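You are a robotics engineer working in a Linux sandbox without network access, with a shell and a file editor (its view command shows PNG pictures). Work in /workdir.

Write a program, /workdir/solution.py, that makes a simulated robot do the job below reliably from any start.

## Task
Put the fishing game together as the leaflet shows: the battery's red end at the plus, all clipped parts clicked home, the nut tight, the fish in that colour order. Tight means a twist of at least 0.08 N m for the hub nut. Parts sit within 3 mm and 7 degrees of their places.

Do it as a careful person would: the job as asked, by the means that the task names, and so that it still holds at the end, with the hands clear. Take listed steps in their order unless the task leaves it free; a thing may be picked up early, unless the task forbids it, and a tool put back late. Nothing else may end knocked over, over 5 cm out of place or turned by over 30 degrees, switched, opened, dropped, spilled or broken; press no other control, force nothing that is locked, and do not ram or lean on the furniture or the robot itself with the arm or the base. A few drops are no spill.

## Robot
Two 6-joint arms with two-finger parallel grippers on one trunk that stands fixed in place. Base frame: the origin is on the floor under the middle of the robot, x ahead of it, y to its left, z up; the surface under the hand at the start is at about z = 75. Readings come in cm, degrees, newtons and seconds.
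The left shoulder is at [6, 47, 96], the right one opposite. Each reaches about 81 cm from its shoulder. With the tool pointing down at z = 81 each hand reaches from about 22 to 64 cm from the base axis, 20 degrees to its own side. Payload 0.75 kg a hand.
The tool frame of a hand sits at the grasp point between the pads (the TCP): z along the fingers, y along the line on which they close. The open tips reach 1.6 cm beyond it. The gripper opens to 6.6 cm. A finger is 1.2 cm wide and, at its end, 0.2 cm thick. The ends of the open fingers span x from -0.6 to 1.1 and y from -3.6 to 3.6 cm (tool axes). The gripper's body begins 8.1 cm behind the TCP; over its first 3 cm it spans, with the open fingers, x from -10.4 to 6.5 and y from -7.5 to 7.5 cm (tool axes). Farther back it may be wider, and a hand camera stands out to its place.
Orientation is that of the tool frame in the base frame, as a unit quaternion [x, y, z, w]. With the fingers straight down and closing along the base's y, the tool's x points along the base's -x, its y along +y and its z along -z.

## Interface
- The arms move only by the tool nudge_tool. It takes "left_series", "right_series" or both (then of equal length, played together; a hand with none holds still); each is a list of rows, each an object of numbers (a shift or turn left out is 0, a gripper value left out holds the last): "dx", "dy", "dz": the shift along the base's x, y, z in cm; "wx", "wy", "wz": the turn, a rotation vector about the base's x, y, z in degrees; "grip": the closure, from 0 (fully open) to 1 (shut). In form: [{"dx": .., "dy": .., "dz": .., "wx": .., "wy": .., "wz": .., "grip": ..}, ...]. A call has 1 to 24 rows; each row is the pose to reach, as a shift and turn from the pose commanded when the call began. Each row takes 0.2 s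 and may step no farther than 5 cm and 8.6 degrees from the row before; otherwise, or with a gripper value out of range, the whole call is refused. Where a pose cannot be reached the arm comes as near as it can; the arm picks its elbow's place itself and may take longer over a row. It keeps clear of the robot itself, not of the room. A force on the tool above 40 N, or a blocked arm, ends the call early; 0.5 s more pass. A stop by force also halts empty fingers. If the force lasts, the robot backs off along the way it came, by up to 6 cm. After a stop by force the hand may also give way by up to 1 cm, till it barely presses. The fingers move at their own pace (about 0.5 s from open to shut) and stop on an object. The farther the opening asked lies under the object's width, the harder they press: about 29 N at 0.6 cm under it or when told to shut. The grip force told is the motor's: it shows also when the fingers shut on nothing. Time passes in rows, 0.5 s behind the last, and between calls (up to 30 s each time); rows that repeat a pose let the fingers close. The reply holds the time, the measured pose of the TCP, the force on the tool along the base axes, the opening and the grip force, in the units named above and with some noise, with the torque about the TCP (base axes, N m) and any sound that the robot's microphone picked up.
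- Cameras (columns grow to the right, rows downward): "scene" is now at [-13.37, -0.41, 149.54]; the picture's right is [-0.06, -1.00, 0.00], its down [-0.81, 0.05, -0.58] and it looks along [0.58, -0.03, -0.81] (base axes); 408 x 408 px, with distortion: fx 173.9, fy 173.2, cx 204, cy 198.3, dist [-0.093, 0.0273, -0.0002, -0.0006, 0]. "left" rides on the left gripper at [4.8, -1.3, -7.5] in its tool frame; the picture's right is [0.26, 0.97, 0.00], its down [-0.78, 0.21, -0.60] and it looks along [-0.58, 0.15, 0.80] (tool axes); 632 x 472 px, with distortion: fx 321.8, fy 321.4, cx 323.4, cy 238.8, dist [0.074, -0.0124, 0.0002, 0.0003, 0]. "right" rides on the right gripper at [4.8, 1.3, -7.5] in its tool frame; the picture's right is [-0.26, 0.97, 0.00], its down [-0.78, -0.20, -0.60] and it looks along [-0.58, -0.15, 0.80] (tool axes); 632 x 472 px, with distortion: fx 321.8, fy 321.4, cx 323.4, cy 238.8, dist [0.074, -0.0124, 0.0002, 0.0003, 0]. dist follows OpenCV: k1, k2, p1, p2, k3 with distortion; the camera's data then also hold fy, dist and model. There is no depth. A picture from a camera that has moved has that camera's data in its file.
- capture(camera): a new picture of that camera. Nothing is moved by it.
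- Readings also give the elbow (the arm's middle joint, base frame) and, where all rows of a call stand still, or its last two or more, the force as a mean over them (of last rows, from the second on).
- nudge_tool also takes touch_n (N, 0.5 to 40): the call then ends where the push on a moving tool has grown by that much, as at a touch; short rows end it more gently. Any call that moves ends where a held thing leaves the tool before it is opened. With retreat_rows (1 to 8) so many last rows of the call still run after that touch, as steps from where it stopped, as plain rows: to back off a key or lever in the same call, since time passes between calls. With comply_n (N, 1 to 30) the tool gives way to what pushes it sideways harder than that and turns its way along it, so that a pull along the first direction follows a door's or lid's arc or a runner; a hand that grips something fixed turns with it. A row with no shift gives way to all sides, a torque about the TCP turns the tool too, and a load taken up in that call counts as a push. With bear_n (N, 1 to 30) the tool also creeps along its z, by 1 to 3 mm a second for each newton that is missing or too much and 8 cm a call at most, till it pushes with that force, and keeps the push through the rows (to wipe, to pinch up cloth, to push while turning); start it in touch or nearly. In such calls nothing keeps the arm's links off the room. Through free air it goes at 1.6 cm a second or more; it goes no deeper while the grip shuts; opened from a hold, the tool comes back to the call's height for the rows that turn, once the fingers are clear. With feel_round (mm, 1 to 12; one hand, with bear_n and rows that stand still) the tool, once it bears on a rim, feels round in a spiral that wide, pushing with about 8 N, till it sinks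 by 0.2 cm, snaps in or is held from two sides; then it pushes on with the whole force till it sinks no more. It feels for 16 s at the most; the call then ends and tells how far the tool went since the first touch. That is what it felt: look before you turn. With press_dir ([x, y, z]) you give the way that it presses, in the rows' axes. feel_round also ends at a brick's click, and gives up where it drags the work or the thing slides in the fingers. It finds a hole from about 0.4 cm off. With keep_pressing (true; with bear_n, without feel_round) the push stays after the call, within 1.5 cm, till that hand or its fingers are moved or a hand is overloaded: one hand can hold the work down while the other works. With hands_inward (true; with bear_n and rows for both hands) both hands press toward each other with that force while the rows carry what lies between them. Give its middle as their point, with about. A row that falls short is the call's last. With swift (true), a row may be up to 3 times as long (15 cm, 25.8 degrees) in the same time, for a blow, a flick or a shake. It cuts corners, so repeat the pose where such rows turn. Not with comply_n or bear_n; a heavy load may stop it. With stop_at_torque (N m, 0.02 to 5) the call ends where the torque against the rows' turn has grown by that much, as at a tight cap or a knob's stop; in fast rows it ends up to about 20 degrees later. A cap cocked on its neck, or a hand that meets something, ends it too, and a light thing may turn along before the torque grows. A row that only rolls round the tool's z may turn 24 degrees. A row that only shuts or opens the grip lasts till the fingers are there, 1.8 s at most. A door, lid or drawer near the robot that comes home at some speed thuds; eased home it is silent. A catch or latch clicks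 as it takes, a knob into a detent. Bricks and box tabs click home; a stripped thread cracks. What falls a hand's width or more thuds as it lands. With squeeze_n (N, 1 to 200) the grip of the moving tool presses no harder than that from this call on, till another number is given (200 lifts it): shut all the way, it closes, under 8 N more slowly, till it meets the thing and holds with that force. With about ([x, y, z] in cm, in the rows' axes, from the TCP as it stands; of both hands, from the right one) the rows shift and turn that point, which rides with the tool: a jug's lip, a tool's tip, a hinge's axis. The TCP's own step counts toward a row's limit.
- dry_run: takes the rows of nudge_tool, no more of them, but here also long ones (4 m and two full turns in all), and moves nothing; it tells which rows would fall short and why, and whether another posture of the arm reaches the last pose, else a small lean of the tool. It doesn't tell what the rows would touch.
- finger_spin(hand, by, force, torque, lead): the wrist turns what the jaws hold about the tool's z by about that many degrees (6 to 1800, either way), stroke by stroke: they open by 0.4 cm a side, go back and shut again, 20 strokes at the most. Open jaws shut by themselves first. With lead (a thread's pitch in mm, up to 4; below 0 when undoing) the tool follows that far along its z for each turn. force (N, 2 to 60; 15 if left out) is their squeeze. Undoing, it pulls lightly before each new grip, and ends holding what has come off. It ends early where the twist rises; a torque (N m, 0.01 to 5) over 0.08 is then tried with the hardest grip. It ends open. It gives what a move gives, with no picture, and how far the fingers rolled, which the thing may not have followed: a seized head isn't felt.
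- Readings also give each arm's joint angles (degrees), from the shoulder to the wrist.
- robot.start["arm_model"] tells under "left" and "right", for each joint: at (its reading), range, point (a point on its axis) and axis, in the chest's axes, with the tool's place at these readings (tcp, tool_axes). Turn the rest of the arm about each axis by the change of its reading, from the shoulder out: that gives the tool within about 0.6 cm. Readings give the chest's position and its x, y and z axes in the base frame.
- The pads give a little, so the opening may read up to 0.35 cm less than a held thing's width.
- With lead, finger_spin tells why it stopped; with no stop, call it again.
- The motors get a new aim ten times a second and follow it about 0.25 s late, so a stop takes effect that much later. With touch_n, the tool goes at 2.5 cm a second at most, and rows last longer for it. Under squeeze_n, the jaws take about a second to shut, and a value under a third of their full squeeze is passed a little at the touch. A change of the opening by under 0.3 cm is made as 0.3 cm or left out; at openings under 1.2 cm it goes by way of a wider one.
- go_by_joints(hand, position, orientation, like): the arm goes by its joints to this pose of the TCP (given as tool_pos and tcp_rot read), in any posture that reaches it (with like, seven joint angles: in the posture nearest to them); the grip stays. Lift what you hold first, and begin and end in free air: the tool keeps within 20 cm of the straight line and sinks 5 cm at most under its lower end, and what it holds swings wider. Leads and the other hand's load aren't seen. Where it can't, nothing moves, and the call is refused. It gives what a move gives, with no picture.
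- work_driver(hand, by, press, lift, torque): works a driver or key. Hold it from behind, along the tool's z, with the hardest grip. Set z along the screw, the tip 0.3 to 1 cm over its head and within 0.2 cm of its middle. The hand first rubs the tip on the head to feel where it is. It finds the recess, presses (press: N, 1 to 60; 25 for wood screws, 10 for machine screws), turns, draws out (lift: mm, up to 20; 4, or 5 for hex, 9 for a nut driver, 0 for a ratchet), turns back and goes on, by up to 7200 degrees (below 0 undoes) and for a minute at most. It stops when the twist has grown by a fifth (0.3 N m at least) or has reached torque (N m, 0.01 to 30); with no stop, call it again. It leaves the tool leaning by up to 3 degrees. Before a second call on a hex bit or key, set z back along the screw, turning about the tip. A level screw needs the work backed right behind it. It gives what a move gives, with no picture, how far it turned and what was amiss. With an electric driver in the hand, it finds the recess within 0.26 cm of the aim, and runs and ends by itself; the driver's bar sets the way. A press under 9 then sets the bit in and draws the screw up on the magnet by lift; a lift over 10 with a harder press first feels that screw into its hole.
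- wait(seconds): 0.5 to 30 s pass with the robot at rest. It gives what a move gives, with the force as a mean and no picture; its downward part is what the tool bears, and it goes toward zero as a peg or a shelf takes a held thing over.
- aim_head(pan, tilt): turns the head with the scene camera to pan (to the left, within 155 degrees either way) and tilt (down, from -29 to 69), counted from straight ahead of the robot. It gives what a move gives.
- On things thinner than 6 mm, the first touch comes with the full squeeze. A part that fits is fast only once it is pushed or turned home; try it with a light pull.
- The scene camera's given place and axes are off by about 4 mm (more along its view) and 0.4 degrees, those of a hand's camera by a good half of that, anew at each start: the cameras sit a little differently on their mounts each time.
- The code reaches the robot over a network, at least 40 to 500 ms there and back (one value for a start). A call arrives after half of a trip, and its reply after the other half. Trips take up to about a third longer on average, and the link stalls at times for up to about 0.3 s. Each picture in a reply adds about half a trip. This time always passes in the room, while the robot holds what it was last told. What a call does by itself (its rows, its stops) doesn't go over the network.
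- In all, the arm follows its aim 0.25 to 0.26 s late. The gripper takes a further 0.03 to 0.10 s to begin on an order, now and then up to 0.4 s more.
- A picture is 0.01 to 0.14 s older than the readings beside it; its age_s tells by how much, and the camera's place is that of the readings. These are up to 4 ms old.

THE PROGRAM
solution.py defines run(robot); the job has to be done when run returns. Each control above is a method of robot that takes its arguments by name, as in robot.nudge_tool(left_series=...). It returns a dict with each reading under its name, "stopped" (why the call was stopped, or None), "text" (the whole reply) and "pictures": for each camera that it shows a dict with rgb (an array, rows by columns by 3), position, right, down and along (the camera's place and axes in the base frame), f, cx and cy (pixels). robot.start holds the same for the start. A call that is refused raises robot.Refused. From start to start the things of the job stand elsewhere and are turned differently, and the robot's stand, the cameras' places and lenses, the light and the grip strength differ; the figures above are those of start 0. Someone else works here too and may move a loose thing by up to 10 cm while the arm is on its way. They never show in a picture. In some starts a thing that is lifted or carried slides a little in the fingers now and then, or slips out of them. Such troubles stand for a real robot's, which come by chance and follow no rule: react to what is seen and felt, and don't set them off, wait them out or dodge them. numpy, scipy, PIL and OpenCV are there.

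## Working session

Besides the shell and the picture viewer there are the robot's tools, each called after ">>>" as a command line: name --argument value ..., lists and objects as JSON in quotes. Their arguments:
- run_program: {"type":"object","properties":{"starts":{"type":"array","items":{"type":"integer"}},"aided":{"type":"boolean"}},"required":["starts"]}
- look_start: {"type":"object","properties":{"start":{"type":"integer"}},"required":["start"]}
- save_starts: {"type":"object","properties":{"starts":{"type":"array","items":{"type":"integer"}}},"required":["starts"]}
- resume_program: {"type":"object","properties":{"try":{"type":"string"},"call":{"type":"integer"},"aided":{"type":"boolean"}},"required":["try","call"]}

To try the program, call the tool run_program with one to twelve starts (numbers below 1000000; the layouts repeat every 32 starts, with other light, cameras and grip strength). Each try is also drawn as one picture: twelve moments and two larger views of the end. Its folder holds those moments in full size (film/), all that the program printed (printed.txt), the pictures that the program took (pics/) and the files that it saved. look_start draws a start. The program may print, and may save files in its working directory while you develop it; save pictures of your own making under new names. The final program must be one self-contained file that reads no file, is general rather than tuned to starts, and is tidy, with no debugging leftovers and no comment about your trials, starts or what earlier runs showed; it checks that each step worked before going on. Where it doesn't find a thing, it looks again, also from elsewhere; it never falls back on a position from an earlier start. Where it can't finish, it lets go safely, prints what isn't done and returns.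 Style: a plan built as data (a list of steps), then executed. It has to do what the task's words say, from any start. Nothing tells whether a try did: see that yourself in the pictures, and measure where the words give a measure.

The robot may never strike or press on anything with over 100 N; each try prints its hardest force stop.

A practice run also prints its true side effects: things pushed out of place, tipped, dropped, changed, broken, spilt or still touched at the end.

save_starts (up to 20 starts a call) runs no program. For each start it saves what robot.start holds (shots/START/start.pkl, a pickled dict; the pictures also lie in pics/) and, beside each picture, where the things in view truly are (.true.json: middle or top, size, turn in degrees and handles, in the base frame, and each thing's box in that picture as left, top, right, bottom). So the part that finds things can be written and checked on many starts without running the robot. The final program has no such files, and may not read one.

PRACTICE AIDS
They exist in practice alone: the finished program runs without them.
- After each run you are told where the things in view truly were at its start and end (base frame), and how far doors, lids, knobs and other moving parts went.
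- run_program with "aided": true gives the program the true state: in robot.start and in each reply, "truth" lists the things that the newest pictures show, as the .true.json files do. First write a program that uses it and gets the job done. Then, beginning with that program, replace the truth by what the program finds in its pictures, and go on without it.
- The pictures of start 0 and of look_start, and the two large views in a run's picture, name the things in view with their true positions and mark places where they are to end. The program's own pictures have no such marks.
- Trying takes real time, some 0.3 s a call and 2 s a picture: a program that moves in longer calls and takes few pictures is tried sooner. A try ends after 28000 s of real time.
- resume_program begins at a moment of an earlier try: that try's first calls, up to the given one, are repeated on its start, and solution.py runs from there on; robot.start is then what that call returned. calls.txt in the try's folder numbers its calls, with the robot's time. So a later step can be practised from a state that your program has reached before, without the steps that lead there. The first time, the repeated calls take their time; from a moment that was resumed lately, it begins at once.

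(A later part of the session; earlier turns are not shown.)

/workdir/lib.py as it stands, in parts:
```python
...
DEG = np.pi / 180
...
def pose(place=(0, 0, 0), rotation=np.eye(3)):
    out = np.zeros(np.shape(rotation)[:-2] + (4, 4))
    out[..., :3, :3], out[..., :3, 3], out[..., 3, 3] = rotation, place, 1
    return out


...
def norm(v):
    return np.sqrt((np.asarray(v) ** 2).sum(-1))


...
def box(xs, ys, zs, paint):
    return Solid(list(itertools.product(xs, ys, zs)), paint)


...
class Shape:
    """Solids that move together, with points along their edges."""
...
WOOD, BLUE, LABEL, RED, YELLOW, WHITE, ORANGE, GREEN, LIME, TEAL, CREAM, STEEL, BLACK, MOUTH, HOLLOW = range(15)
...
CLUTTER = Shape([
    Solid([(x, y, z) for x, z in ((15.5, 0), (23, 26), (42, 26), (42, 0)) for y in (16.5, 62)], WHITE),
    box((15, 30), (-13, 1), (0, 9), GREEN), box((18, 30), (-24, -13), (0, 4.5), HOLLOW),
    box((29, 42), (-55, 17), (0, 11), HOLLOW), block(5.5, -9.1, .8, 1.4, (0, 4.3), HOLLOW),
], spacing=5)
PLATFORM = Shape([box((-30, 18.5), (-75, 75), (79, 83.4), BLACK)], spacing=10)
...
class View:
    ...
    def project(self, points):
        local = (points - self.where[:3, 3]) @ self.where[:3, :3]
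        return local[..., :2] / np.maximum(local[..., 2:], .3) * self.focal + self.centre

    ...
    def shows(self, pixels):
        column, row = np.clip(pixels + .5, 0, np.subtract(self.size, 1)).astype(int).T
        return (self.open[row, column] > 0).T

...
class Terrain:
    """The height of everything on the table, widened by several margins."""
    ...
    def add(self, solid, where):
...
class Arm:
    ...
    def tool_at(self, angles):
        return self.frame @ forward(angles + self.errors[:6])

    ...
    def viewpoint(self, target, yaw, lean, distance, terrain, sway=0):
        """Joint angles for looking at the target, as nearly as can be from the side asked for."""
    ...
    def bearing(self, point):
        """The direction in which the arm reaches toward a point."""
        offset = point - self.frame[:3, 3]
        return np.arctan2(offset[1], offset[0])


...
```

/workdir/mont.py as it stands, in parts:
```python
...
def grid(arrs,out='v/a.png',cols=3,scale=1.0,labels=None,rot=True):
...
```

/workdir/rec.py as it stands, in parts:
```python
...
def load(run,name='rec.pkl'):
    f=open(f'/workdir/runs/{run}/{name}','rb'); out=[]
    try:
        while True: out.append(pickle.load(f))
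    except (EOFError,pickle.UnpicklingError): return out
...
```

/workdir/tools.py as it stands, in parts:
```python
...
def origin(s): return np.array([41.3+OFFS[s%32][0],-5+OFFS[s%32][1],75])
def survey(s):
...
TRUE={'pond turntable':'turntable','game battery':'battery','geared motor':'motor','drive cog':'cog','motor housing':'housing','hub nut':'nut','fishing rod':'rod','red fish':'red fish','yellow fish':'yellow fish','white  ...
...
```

```bash
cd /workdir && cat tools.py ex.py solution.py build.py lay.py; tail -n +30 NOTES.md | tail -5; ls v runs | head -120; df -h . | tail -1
```

```text
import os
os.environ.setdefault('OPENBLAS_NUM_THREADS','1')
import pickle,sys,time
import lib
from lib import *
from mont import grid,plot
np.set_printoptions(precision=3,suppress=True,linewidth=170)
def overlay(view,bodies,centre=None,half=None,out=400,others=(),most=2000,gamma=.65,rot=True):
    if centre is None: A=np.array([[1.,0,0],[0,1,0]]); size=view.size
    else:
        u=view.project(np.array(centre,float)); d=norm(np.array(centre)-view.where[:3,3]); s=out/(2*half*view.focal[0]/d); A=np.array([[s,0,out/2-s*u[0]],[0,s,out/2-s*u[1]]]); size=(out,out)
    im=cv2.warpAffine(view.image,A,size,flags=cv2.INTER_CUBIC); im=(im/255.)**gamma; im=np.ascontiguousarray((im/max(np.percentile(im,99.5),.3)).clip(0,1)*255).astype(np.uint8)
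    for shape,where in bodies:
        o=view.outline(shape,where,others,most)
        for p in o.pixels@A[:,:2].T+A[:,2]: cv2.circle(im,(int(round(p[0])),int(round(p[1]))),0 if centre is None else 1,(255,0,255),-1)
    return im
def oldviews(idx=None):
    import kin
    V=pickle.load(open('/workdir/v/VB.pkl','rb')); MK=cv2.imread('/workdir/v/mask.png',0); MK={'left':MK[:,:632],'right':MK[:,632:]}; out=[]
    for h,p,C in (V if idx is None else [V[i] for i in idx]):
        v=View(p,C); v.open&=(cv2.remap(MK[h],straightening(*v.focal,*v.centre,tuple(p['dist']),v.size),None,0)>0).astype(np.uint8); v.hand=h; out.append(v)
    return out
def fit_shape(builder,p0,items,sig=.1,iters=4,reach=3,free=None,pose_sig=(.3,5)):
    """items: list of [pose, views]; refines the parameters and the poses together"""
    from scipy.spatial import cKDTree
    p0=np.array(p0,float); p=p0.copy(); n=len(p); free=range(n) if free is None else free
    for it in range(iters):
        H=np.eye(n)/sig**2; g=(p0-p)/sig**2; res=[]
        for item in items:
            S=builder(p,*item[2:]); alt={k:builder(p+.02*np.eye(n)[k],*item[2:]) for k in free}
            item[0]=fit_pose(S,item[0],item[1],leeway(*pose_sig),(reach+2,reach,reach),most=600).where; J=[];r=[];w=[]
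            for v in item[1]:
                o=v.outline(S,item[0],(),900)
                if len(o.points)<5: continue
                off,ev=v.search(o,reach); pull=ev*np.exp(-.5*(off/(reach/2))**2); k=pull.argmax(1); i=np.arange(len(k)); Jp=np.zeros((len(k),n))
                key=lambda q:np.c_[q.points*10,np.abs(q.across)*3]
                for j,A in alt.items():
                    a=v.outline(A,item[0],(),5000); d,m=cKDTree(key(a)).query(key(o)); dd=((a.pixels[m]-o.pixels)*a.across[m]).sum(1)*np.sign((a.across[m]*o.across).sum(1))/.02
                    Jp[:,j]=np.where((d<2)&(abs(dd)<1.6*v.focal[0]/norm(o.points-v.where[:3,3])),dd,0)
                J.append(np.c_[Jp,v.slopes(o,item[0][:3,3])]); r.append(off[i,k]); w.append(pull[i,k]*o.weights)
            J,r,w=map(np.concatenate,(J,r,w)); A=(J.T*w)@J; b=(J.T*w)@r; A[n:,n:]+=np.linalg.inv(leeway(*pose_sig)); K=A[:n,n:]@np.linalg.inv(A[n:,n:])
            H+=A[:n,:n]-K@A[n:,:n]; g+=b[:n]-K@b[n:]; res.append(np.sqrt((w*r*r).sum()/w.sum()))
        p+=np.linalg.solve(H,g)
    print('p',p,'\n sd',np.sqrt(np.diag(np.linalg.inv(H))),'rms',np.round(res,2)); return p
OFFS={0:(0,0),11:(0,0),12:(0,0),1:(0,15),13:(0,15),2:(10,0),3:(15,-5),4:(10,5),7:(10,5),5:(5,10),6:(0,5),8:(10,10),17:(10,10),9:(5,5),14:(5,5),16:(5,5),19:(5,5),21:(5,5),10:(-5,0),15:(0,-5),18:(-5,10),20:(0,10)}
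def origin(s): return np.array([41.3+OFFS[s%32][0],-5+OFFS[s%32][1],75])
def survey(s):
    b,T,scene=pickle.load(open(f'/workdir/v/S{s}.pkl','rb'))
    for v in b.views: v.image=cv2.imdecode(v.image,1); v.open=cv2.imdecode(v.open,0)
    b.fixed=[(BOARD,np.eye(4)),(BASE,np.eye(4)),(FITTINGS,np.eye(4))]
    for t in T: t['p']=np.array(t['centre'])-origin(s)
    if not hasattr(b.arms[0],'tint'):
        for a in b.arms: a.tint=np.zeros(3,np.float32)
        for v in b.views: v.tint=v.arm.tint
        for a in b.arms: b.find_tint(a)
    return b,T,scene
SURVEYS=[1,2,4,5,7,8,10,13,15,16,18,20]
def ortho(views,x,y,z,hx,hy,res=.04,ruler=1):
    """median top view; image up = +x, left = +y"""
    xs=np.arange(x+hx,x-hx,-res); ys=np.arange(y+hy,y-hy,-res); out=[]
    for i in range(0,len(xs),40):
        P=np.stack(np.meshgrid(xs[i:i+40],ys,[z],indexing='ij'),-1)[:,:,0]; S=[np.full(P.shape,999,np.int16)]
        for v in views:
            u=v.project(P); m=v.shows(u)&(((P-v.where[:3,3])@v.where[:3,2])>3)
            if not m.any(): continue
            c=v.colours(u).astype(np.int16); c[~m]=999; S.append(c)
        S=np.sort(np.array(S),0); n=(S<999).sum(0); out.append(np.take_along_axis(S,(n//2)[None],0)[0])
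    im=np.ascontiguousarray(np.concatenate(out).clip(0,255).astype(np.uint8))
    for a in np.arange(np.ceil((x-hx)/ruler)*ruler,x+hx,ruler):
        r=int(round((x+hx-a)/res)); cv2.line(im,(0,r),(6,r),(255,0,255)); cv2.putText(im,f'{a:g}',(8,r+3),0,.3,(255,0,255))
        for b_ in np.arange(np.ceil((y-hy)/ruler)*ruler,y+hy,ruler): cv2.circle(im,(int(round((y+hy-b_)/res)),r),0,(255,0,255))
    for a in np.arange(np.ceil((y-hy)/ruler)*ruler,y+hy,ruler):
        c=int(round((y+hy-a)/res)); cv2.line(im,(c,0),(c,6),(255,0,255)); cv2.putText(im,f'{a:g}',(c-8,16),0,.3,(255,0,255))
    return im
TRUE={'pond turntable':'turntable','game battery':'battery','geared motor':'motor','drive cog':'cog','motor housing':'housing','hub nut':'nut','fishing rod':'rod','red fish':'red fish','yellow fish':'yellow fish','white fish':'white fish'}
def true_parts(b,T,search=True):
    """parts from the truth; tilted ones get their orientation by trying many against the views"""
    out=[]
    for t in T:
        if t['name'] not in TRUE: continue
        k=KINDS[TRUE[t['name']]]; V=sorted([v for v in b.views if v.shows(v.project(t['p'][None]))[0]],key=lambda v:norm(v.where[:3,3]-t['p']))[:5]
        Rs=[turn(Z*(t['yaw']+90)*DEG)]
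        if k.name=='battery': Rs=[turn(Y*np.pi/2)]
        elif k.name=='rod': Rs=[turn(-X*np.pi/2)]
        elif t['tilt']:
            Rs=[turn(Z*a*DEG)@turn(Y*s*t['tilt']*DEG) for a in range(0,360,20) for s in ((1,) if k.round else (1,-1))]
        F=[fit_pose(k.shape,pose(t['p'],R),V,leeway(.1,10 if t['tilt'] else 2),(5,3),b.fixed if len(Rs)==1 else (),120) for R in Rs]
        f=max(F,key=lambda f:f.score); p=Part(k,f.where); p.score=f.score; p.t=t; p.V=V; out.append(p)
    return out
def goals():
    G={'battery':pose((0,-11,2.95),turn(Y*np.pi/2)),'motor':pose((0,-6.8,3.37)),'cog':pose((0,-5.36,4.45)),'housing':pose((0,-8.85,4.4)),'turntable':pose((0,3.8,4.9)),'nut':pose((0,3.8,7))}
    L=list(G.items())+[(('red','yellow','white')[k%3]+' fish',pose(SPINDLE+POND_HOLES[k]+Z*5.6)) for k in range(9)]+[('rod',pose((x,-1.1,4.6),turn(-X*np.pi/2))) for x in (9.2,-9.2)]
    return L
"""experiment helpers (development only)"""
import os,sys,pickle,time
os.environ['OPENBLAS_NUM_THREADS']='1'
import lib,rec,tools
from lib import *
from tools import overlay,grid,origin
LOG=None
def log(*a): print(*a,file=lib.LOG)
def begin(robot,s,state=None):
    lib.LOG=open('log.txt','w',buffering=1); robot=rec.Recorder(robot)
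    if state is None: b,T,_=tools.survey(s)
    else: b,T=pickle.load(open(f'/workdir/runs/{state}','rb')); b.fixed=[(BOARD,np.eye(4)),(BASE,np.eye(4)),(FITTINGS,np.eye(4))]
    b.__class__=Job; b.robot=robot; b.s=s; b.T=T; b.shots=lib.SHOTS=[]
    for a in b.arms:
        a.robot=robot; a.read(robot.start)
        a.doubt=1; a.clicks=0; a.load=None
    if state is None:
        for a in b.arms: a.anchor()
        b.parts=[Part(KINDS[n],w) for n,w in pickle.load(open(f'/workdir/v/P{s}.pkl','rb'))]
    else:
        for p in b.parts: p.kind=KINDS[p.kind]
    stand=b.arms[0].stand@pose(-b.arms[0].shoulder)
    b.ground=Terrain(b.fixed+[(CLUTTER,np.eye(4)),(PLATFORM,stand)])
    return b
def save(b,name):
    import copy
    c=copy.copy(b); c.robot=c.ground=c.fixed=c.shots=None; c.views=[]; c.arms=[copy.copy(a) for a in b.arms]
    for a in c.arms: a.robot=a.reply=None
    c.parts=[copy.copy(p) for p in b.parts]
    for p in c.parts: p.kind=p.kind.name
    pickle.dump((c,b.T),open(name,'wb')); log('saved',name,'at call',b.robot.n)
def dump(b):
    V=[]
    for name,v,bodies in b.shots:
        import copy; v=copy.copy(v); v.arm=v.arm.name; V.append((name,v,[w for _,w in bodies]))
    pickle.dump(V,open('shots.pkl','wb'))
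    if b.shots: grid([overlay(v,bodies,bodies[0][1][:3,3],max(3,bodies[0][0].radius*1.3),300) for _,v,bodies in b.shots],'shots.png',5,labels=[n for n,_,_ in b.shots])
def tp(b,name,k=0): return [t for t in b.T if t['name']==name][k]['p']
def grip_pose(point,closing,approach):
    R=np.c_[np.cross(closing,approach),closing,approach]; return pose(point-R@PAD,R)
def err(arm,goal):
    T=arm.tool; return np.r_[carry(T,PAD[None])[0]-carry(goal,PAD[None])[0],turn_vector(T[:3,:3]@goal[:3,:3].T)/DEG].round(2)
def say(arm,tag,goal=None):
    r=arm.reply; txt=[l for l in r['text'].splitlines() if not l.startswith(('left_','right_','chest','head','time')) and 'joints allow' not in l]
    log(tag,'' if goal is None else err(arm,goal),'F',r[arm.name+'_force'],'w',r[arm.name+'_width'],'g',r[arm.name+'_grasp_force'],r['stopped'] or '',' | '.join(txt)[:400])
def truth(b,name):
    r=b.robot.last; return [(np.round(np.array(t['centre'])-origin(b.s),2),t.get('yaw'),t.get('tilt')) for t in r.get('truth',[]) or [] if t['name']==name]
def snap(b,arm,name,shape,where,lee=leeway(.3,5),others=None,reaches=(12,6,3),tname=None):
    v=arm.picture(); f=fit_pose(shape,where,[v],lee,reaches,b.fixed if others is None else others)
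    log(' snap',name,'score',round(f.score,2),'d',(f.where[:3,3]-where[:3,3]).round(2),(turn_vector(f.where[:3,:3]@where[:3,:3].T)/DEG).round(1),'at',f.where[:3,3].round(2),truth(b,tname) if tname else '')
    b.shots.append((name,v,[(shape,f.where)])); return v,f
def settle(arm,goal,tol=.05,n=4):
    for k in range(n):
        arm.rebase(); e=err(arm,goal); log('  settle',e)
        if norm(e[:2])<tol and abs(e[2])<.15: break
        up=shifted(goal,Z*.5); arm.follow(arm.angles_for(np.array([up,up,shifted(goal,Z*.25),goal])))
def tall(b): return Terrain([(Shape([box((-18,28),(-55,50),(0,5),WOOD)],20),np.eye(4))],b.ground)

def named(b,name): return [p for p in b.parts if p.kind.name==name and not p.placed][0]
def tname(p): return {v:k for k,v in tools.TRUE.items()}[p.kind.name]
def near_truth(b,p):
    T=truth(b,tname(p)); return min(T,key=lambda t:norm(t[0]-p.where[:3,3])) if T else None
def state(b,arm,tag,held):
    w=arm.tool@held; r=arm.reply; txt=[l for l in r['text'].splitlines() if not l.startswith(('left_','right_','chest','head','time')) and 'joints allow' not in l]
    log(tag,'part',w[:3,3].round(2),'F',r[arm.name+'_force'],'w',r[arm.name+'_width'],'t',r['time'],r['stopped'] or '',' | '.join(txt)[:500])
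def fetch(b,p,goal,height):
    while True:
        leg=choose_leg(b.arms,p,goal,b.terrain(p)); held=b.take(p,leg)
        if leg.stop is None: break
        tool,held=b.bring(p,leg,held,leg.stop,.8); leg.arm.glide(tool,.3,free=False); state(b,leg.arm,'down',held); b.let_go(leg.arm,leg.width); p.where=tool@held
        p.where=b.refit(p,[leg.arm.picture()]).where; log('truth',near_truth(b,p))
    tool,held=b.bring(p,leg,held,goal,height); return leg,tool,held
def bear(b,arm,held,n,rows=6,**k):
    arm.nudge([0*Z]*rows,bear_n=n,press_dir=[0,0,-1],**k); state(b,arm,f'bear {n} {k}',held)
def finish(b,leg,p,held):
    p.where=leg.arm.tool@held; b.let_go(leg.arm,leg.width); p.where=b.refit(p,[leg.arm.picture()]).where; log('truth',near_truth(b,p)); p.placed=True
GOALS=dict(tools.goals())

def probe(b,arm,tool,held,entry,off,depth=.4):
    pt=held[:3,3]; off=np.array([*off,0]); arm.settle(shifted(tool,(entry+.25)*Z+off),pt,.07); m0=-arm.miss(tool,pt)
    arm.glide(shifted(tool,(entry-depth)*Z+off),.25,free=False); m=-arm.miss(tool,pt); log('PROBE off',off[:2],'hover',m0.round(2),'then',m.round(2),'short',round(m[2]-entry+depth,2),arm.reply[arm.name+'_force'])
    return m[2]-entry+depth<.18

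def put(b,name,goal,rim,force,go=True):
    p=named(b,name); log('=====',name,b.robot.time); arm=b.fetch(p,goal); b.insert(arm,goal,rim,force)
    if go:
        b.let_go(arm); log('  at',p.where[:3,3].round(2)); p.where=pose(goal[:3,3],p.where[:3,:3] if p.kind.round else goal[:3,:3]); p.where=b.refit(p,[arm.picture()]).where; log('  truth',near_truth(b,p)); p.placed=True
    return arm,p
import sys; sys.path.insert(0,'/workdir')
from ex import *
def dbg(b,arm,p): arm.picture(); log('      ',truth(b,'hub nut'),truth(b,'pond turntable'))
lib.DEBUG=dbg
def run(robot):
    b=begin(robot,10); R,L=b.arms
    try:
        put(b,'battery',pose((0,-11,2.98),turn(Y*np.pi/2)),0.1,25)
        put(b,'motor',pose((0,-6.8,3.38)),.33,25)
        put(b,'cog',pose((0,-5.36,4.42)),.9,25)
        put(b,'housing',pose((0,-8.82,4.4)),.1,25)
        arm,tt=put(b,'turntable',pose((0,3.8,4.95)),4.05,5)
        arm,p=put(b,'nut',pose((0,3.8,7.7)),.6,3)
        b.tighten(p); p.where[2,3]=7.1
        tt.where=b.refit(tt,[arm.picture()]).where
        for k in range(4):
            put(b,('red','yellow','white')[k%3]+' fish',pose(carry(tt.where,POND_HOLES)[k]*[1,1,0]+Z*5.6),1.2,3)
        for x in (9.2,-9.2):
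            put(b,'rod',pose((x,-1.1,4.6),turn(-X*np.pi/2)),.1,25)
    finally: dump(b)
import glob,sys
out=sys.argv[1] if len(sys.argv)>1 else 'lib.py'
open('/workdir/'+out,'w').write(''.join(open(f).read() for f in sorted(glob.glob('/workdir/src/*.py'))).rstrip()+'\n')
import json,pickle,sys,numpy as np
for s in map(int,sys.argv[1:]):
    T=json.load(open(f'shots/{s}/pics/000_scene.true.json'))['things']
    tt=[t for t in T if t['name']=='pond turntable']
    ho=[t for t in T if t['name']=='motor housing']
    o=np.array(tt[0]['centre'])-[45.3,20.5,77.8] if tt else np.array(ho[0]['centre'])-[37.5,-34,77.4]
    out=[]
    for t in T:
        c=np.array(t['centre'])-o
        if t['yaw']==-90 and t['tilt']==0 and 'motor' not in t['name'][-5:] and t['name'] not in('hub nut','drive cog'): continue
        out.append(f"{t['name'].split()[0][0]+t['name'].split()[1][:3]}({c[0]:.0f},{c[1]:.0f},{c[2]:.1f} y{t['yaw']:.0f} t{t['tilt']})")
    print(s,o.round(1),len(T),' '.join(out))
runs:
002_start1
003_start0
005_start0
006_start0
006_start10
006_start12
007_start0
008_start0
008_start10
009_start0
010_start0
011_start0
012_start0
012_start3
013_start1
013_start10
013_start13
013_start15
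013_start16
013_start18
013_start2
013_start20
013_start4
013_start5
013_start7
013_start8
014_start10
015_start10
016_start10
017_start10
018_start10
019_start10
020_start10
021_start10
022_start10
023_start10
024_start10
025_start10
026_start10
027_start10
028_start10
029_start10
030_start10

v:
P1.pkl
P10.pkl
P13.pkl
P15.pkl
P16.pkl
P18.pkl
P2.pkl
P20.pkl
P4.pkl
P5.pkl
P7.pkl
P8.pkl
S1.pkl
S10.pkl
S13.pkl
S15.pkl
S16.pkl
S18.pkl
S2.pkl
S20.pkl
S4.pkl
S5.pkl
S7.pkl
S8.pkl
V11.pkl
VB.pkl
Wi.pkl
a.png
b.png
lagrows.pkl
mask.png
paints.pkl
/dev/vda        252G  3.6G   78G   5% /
```

```bash
cd /workdir && cat rec.py mont.py | head -90; cat t15.py; cat runs/030_start10/log.txt | cut -c1-170 | head -150
```

```text
"""development only: record and replay the robot's replies"""
import pickle,cv2,numpy as np,time,copy
def pack(r):
    r=dict(r)
    if r.get('pictures'): r['pictures']={c:{**p,'rgb':cv2.imencode('.png',np.ascontiguousarray(p['rgb']),[cv2.IMWRITE_PNG_COMPRESSION,1])[1]} for c,p in r['pictures'].items()}
    return r
def unpack(r):
    r=dict(r)
    if r.get('pictures'): r['pictures']={c:{**p,'rgb':cv2.imdecode(p['rgb'],1)} for c,p in r['pictures'].items()}
    return r
class Recorder:
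    def __init__(s,robot,name='rec.pkl'):
        s._r=robot; s.start=robot.start; s.Refused=robot.Refused; s._f=open(name,'wb'); s.n=0; s.last=robot.start; s.truth={}; s.time=0; s._put('start',{},robot.start)
    def _put(s,n,k,r):
        pickle.dump((n,k,pack(r)),s._f); s._f.flush(); s.time=r.get('time',s.time)
    def __getattr__(s,n):
        def f(**k):
            r=getattr(s._r,n)(**k); s.n+=1; s._put(n,k,r); s.last=r; return r
        return f
def load(run,name='rec.pkl'):
    f=open(f'/workdir/runs/{run}/{name}','rb'); out=[]
    try:
        while True: out.append(pickle.load(f))
    except (EOFError,pickle.UnpicklingError): return out
class End(BaseException): pass
class Replay:
    class Refused(Exception): pass
    def __init__(s,run): s.L=load(run); s.start=unpack(s.L[0][2]); s.n=0; s.time=0
    def __getattr__(s,n):
        def f(**k):
            s.n+=1
            while s.n<len(s.L) and s.L[s.n][0]!=n and n=='capture': s.n+=1
            if s.n>=len(s.L): raise End
            if s.L[s.n][0]!=n: s.n-=1; return s.last
            r=unpack(s.L[s.n][2]); s.time=r.get('time',s.time)
            if n!='capture': s.last=r
            return r
        return f
import sys
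from PIL import Image
def mont(paths, out, cols=2, scale=1.0, crop=None):
    ims=[Image.open(p).convert('RGB') for p in paths]
    if crop: ims=[i.crop(crop) for i in ims]
    ims=[i.resize((int(i.width*scale),int(i.height*scale)),Image.LANCZOS) for i in ims]
    w=max(i.width for i in ims);h=max(i.height for i in ims)
    rows=(len(ims)+cols-1)//cols
    M=Image.new('RGB',(w*cols,h*rows))
    for k,i in enumerate(ims): M.paste(i,((k%cols)*w,(k//cols)*h))
    M.save(out)
import pickle, numpy as np
from PIL import ImageDraw
def loadpics(run):
    L=pickle.load(open(f'runs/{run}/log.pkl','rb')); out=[]; last=L[0][2]
    for n,k,r in L:
        if 'left_tool_pos' in r: last=r
        if n=='capture': out.append((k['camera'],r['pictures'][k['camera']],last,r))
    return out
def grid(arrs,out='v/a.png',cols=3,scale=1.0,labels=None,rot=True):
    ims=[Image.fromarray(np.ascontiguousarray(a[::-1,::-1] if rot else a)) for a in arrs]
    ims=[i.resize((int(i.width*scale),int(i.height*scale)),Image.LANCZOS) for i in ims]
    w=max(i.width for i in ims);h=max(i.height for i in ims)
    M=Image.new('RGB',(w*cols,h*((len(ims)+cols-1)//cols)))
    for k,i in enumerate(ims):
        if labels is not None: ImageDraw.Draw(i).text((3,3),str(labels[k]),fill=(255,255,0))
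        M.paste(i,((k%cols)*w,(k//cols)*h))
    M.save(out)
def plot(series,size=(400,300),line=False,title=''):
    import cv2
    im=np.full((size[1],size[0],3),255,np.uint8); X=np.concatenate([s[0] for s in series]); Y=np.concatenate([s[1] for s in series])
    x0,x1,y0,y1=X.min(),X.max()+1e-9,Y.min(),Y.max()+1e-9
    f=lambda x,y:(int(30+(x-x0)/(x1-x0)*(size[0]-40)),int(size[1]-20-(y-y0)/(y1-y0)*(size[1]-40)))
    cv2.line(im,f(x0,0),f(x1,0),(200,)*3); cv2.line(im,f(0,y0),f(0,y1),(200,)*3)
    for s,c in zip(series,[(200,0,0),(0,150,0),(0,0,220),(200,120,0),(150,0,150),(0,0,0)]*3):
        P=[f(a,b) for a,b in zip(*s)]
        for p in P: cv2.circle(im,p,1,c,-1)
        if line: cv2.polylines(im,[np.array(P)],False,c)
    cv2.putText(im,f'{title} x[{x0:.2f},{x1:.2f}] y[{y0:.2f},{y1:.2f}]',(3,12),0,.4,(0,0,0)); return im
from tools import *
import rec
L=rec.load(sys.argv[1]); a=int(sys.argv[2]); ims=[]; lab=[]
for i,(n,k,r) in enumerate(L):
    if i<a: continue
    kk={x:(y if not x.endswith('series') else (len(y),{p:round(q,2) for p,q in y[-1].items()})) for x,y in k.items()}
    print(i,n,kk,r.get('time'),r.get('left_tool_pos'),r.get('left_force'),r.get('left_width'),[l for l in r['text'].splitlines() if 'heard' in l])
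    if r.get('truth') and n=='capture': print('     ',[(t['name'],np.round(np.array(t['centre'])-origin(10),1).tolist(),t.get('tilt')) for t in r['truth'] if t['name'] in('game base','hub nut','pond turntable')])
    if n=='capture': ims.append(list(rec.unpack(r)['pictures'].values())[0]['rgb']); lab.append(str(i))
grid(ims[-4:],'v/a.png',2,labels=lab[-4:])
===== battery 114.2
leg battery left cost 0.0 5.0 tilt 1 (array([-5. ,  5. ,  4.1]), array([1., 0., 0.]))
  refit battery 0.61 [-0.01 -0.01  0.02] [-10.01  25.02   2.63]
   step [ 0.05 -0.02 -0.17]
  at part [-0.12  0.13 -0.07]
  width 1.27
  tool for [0.]
  in hand 0.52 [-0.06  0.01 -0.02  0.   -0.03 -0.  ]
  base 0.62 [0.01 0.01 0.01] 0.04
  refit battery 0.5 [ 0.02 -0.06 -0.01] [-4.91  4.92  4.09]
leg battery right cost 0.0 1.0 tilt 0 None
  refit battery 0.43 [-0.01  0.01 -0.02] [-4.92  4.93  4.06]
   step [-0.04 -0.08 -0.19]
  at part [ 0.    0.01 -0.03]
  width 1.27
  tool for [0.7]
  in hand 0.47 [ 0.07  0.01 -0.04  0.    0.01  0.  ]
  base 0.51 [ 0.02 -0.01  0.  ] -0.13
   step [ 0.07  0.03 -0.06]
   step [-0.02 -0.12 -0.06]
  TAP 0 [0. 0.] [ 0.01 -0.07  0.56] [ 0.02 -0.01 -0.03] rim 0.1 [-4.8, -4.3, 8.9]
  PRESS [ 0.04 -0.04 -0.08] 1 [-2.3, -1.2, 20.9]
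  at [  0.01 -11.01   2.91]
  refit battery 0.43 [-0.  0. -0.] [ -0.   -11.     2.98]
  truth (array([  0., -11.,   3.]), -90.0, 16)
===== motor 179.2
leg motor right cost 0.0 0.0 tilt 1 None
  refit motor 0.6 [0.02 0.03 0.01] [  7.24 -38.78   1.36]
   step [ 0.03 -0.04  0.05]
  at part [-0.21 -0.05 -0.08]
  width 2.08
  tool for [1.5]
  in hand 0.55 [-0.03  0.01  0.   -0.03 -0.01 -0.01]
  base 0.56 [-0.02 -0.02  0.01] -0.05
   step [-0.04 -0.03  0.08]
   step [0.05 0.11 0.06]
  TAP 0 [0. 0.] [0.05 0.04 0.73] [0.09 0.08 0.36] rim 0.33 [-2.9, -3.9, 7.4]
  in hand 0.56 [ 0.   -0.01  0.   -0.01 -0.   -0.  ]
  base 0.54 [-0.05  0.02  0.  ] -0.06
   step [ 0.02 -0.05 -0.1 ]
   step [0.07 0.01 0.01]
  TAP 1 [-0.02  0.  ] [0.01 0.08 0.73] [0.07 0.13 0.41] rim 0.33 [-1.1, -0.6, 9.0]
  in hand 0.58 [-0.    0.    0.01  0.    0.   -0.  ]
  base 0.58 [-0.05  0.02  0.01] -0.03
   step [-0.04 -0.1  -0.22]
   step [-0.04 -0.08 -0.05]
  TAP 2 [-0.02 -0.02] [0.   0.02 0.77] [-0.02  0.01  0.11] rim 0.33 [-0.5, -2.4, 5.2]
  PRESS [ 0.   -0.02 -0.06] 1 [-4.3, -4.5, 29.4]
  at [-0.04 -6.8   3.32]
  refit motor 0.52 [-0.02 -0.02  0.01] [-0.02 -6.82  3.39]
  truth (array([ 0. , -6.8,  3.4]), -90.0, 0)
===== cog 226.7
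leg cog left cost 1.2 2.0 tilt 19 None
  refit cog 0.33 [ 0.03  0.12 -0.01] [-13.7   32.82   1.99]
   step [-0.09  0.07 -0.12]
  at part [ 0.14 -0.1   0.09]
  width 2.13
  tool for [0.6]
  in hand 0.39 [-0.15  0.01 -0.03  0.    0.    0.08]
  base 0.59 [-0.    0.02  0.  ] -0.07
   step [ 0.09 -0.18  0.16]
   step [ 0.04 -0.14  0.3 ]
  on [ 0.07 -0.29  0.9 ] [-2.3, 3.4, 3.5]
  TAP 0 [0. 0.] [0.01 0.04 1.1 ] [ 0.09 -0.28  0.89] rim 0.9 [3.4, -6.4, 10.2]
  in hand 0.43 [ 0.01 -0.   -0.01  0.02 -0.    0.03]
  base 0.59 [-0.03  0.04  0.  ] -0.06
   step [ 0.    0.04 -0.21]
   step [ 0.07 -0.03  0.13]
  TAP 1 [ 0.   -0.02] [ 0.04 -0.04  1.45] [ 0.01 -0.13  0.87] rim 0.9 [-7.2, 14.0, 5.0]
  in hand 0.49 [ 0.    0.01 -0.    0.01  0.    0.01]
  base 0.61 [-0.02  0.01  0.01] -0.08
   step [-0.1   0.13 -0.21]
   step [ 0.02  0.14 -0.03]
  on [ 0.06 -0.21  0.87] [-5.4, 11.1, 3.8]
  TAP 2 [-0.05 -0.02] [0.01 0.   1.24] [ 0.06 -0.2   0.86] rim 0.9 [-5.3, 11.5, 9.0]
  in hand 0.48 [-0.01  0.01  0.01  0.01 -0.    0.01]
  base 0.62 [-0.01  0.01  0.  ] -0.05
   step [-0.12  0.07 -0.1 ]
   step [ 0.09 -0.03  0.07]
  TAP 3 [-0.05 -0.02] [-0.12 -0.05  1.3 ] [ 0.04 -0.15  0.88] rim 0.9 [-0.6, 2.2, 4.8]
  PRESS [ 0.3  -0.46  0.69] 0 [-0.1, -1.3, 27.8]
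  in hand 0.46 [-0.3   0.01  0.01  0.    0.14  0.01]
  base 0.62 [-0.01 -0.03  0.  ] -0.0
   step [ 0.02  0.08 -0.15]
   step [-0.15 -0.02 -0.2 ]
  TAP 4 [-0.02  0.  ] [ 0.05 -0.16  1.63] [ 0.02 -0.07  0.89] rim 0.9 [-4.2, 7.9, 4.6]
  in hand 0.41 [ 0.01 -0.   -0.02  0.01  0.01  0.  ]
  base 0.65 [ 0.   -0.03  0.  ] 0.04
   step [-0.08 -0.02 -0.18]
   step [ 0.05 -0.24  0.2 ]
  TAP 5 [-0.05  0.03] [ 0.07 -0.04  1.37] [-0.05 -0.09  0.95] rim 0.9 [-6.8, 12.7, 6.8]
  in hand 0.44 [-0.03  0.    0.01  0.    0.06  0.  ]
  base 0.64 [-0.03 -0.01 -0.  ] 0.05
   step [ 0.08  0.08 -0.  ]
   step [ 0.1  -0.03 -0.04]
  on [ 0.05 -0.06  0.75] [1.0, -1.5, 2.8]
  TAP 6 [-0.05  0.03] [ 0.02 -0.17  1.45] [0.02 0.08 0.19] rim 0.9 [0.2, 0.6, 3.9]
  PRESS [0.08 0.05 0.11] 0 [-3.1, 5.7, 28.7]
  in hand 0.48 [-0.    0.   -0.    0.01  0.01 -0.  ]
  base 0.63 [-0.08  0.07  0.  ] -0.04
   step [ 0.05 -0.04 -0.17]
   step [-0.06 -0.   -0.05]
  TAP 7 [-0.05  0.03] [-0.07  0.15  0.98] [-0.04  0.04  0.62] rim 0.9 [-1.6, 3.8, 3.4]
  PRESS [0.05 0.08 0.12] 0 [-1.5, 0.8, 29.4]
  in hand 0.46 [-0. -0. -0.  0.  0.  0.]
  base 0.65 [-0.08  0.05 -0.  ] -0.08
   step [-0.03  0.03 -0.15]
   step [ 0.    0.04 -0.12]
  on [ 0.03 -0.19  0.91] [-2.5, 3.0, 4.1]
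  TAP 8 [-0.05  0.  ] [-0.03 -0.04  1.28] [ 0.04 -0.21  0.91] rim 0.9 [-4.0, 10.1, 9.8]
  in hand 0.46 [ 0.   -0.01 -0.01 -0.01  0.    0.01]
  base 0.64 [-0.07  0.04  0.  ] -0.05
   step [-0.06  0.   -0.15]
   step [-0.01 -0.02  0.01]
  TAP 9 [-0.05  0.05] [ 0.1  -0.07  1.59] [-0.05  0.1   0.37] rim 0.9 [-2.7, 6.8, 2.7]
  PRESS [0.02 0.12 0.19] 1 [0.1, -0.6, 30.5]
  at [-0.02 -5.27  4.63]
  refit cog 0.56 [ 0.03 -0.    0.01] [ 0.03 -5.36  4.43]
  truth (array([ 0.1, -5.4,  4.4]), -23.0, 0)
===== housing 342.9
leg housing right cost 0.9 1.3 tilt 20 None
  refit housing 0.75 [-0.01  0.01  0.05] [ -3.75 -28.99   2.49]
   step [ 0.05  0.03 -0.06]
  at part [0.02 0.13 0.1 ]
  width 5.83
  tool for [0.5]
  in hand 0.63 [-0.    0.02  0.02 -0.   -0.   -0.  ]
  base 0.55 [ 0.03 -0.06  0.  ] 0.06
   step [ 0.02  0.06 -0.02]
   step [ 0.04 -0.05  0.03]
  TAP 0 [0. 0.] [0.01 0.07 0.41] [0.05 0.03 0.17] rim 0.1 [-5.3, -5.2, 9.2]
  PRESS [ 0.09 -0.02  0.05] 1 [-4.1, -2.1, 29.0]
  at [ 0.04 -8.83  4.46]
  refit housing 0.73 [0.04 0.01 0.05] [ 0.04 -8.81  4.45]
  truth (array([ 0. , -8.8,  4.4]), -90.0, 0)
===== turntable 376.3
leg turntable left cost 0.0 0.0 tilt 0 None
  refit turntable 0.83 [-0.03  0.02  0.  ] [ 3.95 25.54  2.76]
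   step [-0.05  0.02 -0.05]
  at part [-0.01  0.   -0.07]
  width 3.05
  tool for [0.]
  in hand 0.74 [ 0.03 -0.   -0.02  0.   -0.   -0.  ]
  base 0.53 [ 0.03 -0.1   0.  ] 0.31
   step [-0.06 -0.04 -0.05]
   step [-0.08  0.01 -0.03]
  TAP 0 [0. 0.] [-0.2   0.09  4.2 ] [-0.04  0.05  3.57] rim 4.05 [-7.5, 10.5, -0.3]
  PRESS [-0.01  0.04  0.01] 0 [6.3, -9.0, 11.6]
  at [-0.04  3.86  4.98]
  refit turntable 0.77 [-0.05  0.07 -0.01] [-0.05  3.87  4.94]
```

View /workdir/start0/pics/000_scene.png

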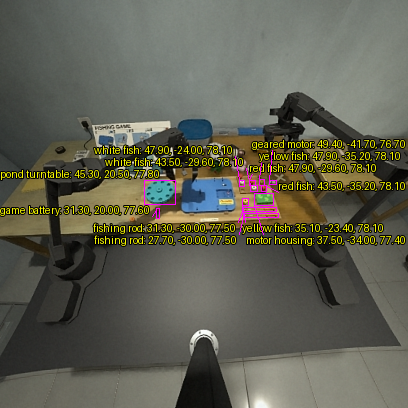

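```bash
cd /workdir && cat > t22.py <<'E'
from tools import *
import json,glob
P=[]
for s in range(22):
    seen=[]
    for f in glob.glob(f'shots/{s}/pics/000_*.true.json'):
        for t in json.load(open(f))['things']:
            if t['name'] in TRUE and not any(t['centre']==u['centre'] for u in seen): seen.append(t)
    P+=[(s,TRUE[t['name']],np.array(t['centre'])-origin(s),t['tilt']) for t in seen]
    print(s,len(seen),end='; ')
print()
ims=[]
xs,ys=np.arange(32,-24,-.25),np.arange(55,-60,-.25)
G=np.stack(np.meshgrid(xs,ys,[2.],indexing='ij'),-1)[:,:,0]
for s in (1,2,10,15,18,8):
    b,T,_=survey(s); n=np.zeros(G.shape[:2])
    for v in b.views:
        d=norm(G-v.where[:3,3]); n+=v.shows(v.project(G))&(((G-v.where[:3,3])@v.where[:3,2])>3)&(d<42)
    im=np.ascontiguousarray(np.array([(0,0,0),(120,0,0),(120,120,0),(0,110,0),(0,160,0),(0,200,100)],np.uint8)[n.clip(0,5).astype(int)])
    for _,name,p,tilt in P:
        cv2.circle(im,(int((55-p[1])/.25),int((32-p[0])/.25)),2,{'cog':(255,128,0),'nut':(255,255,255),'motor':(150,150,255)}.get(name,(255,0,255)),-1)
    ims.append(im)
grid(ims,'v/a.png',2,rot=False,labels=[1,2,10,15,18,8])
for k in ('cog','nut','motor'):
    print(k,[(s,*p[:2].round().astype(int).tolist(),tilt) for s,n,p,tilt in P if n==k])
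E
python3 t22.py
```

```text
0 16; 1 16; 2 16; 3 16; 4 16; 5 16; 6 16; 7 16; 8 16; 9 16; 10 16; 11 16; 12 16; 13 16; 14 16; 15 16; 16 16; 17 16; 18 16; 19 16; 20 16; 21 16; 
cog [(0, -12, 38, 0), (1, -11, 29, 0), (2, -11, 41, 0), (6, -14, 33, 0), (7, -11, 39, 0), (8, -5, 37, 0), (9, -11, 29, 0), (10, -14, 33, 0), (11, 2, 37, 0), (12, -3, 37, 0), (13, -5, 40, 0), (14, -10, 34, 0), (15, -7, 35, 0), (16, -12, 29, 0), (17, -13, 31, 0), (18, -7, 30, 0), (19, -8, 28, 0), (20, 4, 39, 131), (21, -14, 32, 0)]
nut [(1, -16, 14, 36), (2, -8, 18, 0), (3, -14, 16, 0), (4, -16, 16, 38), (5, -16, 11, 56), (6, -12, 17, 0), (7, -13, 21, 0), (8, -15, 16, 0), (9, -8, 21, 0), (10, -8, 18, 0), (11, -15, 11, 0), (12, -16, 23, 54), (13, -9, 17, 0), (14, -9, 21, 0), (15, -9, 22, 0), (16, -16, 21, 61), (17, -11, 16, 0), (18, -14, 11, 0), (19, -15, 16, 0), (20, -15, 15, 0), (21, -14, 18, 0)]
motor [(0, 8, -37, 140), (1, -4, -19, 0), (2, -13, -12, 90), (3, -14, -13, 90), (4, -4, -20, 90), (5, -4, -19, 0), (6, -3, -21, 90), (7, -2, -38, 22), (8, -14, -8, 90), (9, -5, -38, 109), (10, 7, -39, 0), (11, -15, 2, 90), (12, -4, -19, 0), (13, -8, -37, 90), (14, -6, -20, 90), (15, 5, -39, 0), (16, -14, 6, 90), (17, -4, -19, 0), (18, -5, -20, 90), (19, -15, -2, 90), (20, -4, -19, 0), (21, -13, -12, 90)]
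```

View /workdir/v/a.png

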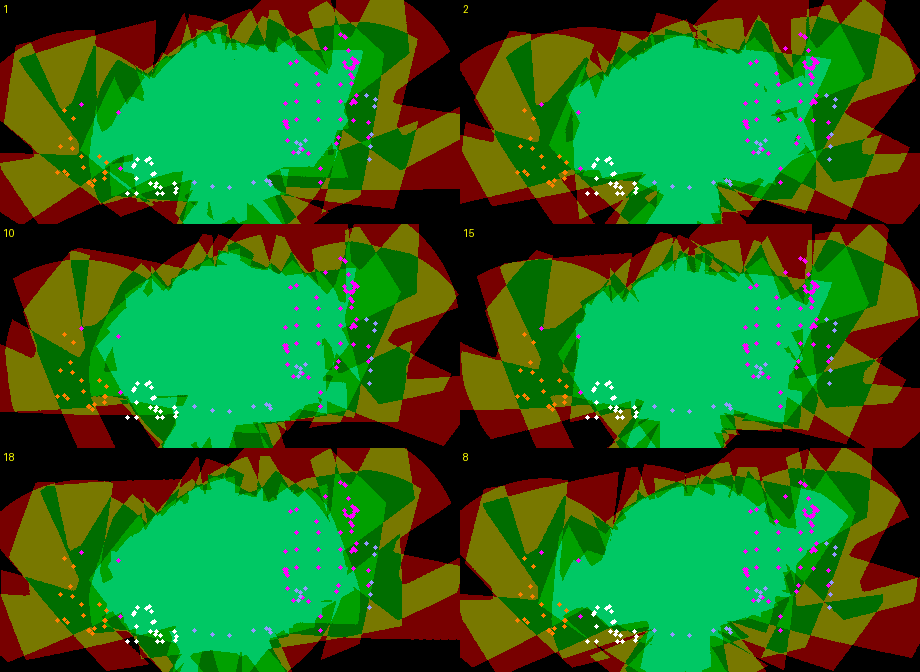

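```bash
cd /workdir && cat > t23.py <<'E'
from tools import *
xs,ys=np.arange(-18,27,2.),np.arange(-46,47,2.)
G=np.stack(np.meshgrid(xs,ys,[2.],indexing='ij'),-1).reshape(-1,3)
G=G[((G[:,1]<-14)&((G[:,0]<14)|(G[:,1]>-40))|(G[:,0]<12))&~((abs(G[:,0])<11)&(abs(G[:,1])<14))]
def info(v,where):
    v.where=where; d=G-where[:3,3]; r=norm(d); u=d/r[:,None]
    ok=v.shows(v.project(G))&((d@where[:3,2])>3)&(u[:,2]<-.45)
    for o in (X,-X,Y,-Y): ok&=v.shows(v.project(G+1.2*o))
    return (ok*(25/r)**2)[:,None,None]*(np.eye(3)-u[:,:,None]*u[:,None])
B=[]
for s in (1,2,10,15,18,8):
    b,T,_=survey(s); I=np.zeros((len(G),3,3)); A={}
    for a in b.arms:
        V=[v for v in b.views if v.arm is a]; A[a.name]=(a,V[0])
        for v in V[:9]: I+=info(v,v.where)
    stand=b.arms[0].stand@pose(-b.arms[0].shoulder); g=Terrain(b.fixed+[(CLUTTER,np.eye(4)),(PLATFORM,stand)])
    B.append((A,I,Terrain([(Shape([box((-18,28),(-55,50),(0,6),WOOD)],20),np.eye(4))],g)))
def look(name,l):
    out=[]
    for A,_,t in B:
        a,v=A[name]; x,y,yaw,lean,dist=l; target=np.array([x,y,2.]); q=a.viewpoint(target,a.bearing(target)+yaw*DEG,lean*DEG,dist,t)
        out.append(0*B[0][1] if q is None else info(v,a.tool_at(q)@a.mount))
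    return np.array(out)
def value(I):
    e=np.linalg.eigvalsh(I); return (np.log(np.minimum(e[...,0],.6)+.03)+np.log(np.minimum(e[...,2],3.5)+.2)).mean()
rng=np.random.default_rng(0)
L=[('right',l) for l in [(-14,-8,-30,-30,26),(-13,-22,-30,-30,26),(-12,-36,-20,-25,28),(0,-34,60,5,27),(14,-27,20,-10,27),(9,-36,-50,-10,28)]]+[('left',l) for l in [(-14,10,-10,-25,24),(-14,22,30,-30,26),(-12,34,-50,0,27),(-10,38,20,-25,28),(-12,18,60,-10,26)]]
Is=[look(*l) for l in L]; I0=np.array([b[1] for b in B]); best=value(I0+sum(Is)); print(best); t0=time.time()
while time.time()-t0<200:
    k=rng.integers(len(L)); n,l=L[k]; c=np.add(l,rng.integers(-2,3,5)*[2,2,15,5,1]*(rng.random(5)<.5)); c[2]=c[2].clip(-100,100); c[3]=c[3].clip(-40,20); c[4]=c[4].clip(22,30); c[0]=max(c[0],-18)
    J=look(n,c); v=value(I0+sum(Is)-Is[k]+J)
    if v>best+1e-4: best=v; L[k]=(n,tuple(c.tolist())); Is[k]=J
print(best,L)
e=np.linalg.eigvalsh(I0+sum(Is)); print(np.percentile(e[...,0],[1,5,20,50]),np.percentile(e[...,2],[1,5,20,50])); w=e[...,0].min(0); print(G[np.argsort(w)[:12],:2].tolist(),np.sort(w)[:12])
E
python3 t23.py
```

```text
-0.41233531592807376
0.44681515718356507 [('right', (-8, -30, -15, -10, 23)), ('right', (-13, -22, -45, -10, 25)), ('right', (-14, -36, -20, -10, 24)), ('right', (2, -38, 100, 20, 30)), ('right', (22, -33, 35, -40, 22)), ('right', (3, -34, -80, -40, 23)), ('left', (-18, 6, -10, -10, 30)), ('left', (-16, 20, 90, -10, 22)), ('left', (-8, 40, -100, 15, 29)), ('left', (0, 30, 65, -40, 25)), ('left', (-14, 28, 30, -20, 22))]
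[0.097 0.239 0.509 0.738] [1.11  1.348 2.09  2.868]
[[10.0, -46.0], [12.0, -46.0], [-14.0, 10.0], [8.0, -46.0], [-18.0, 46.0], [0.0, 46.0], [10.0, 30.0], [-14.0, 8.0], [-18.0, 42.0], [-18.0, 44.0], [-18.0, 10.0], [8.0, 30.0]] [-0. -0. -0. -0. -0. -0. -0. -0.  0.  0.  0.  0.]
```

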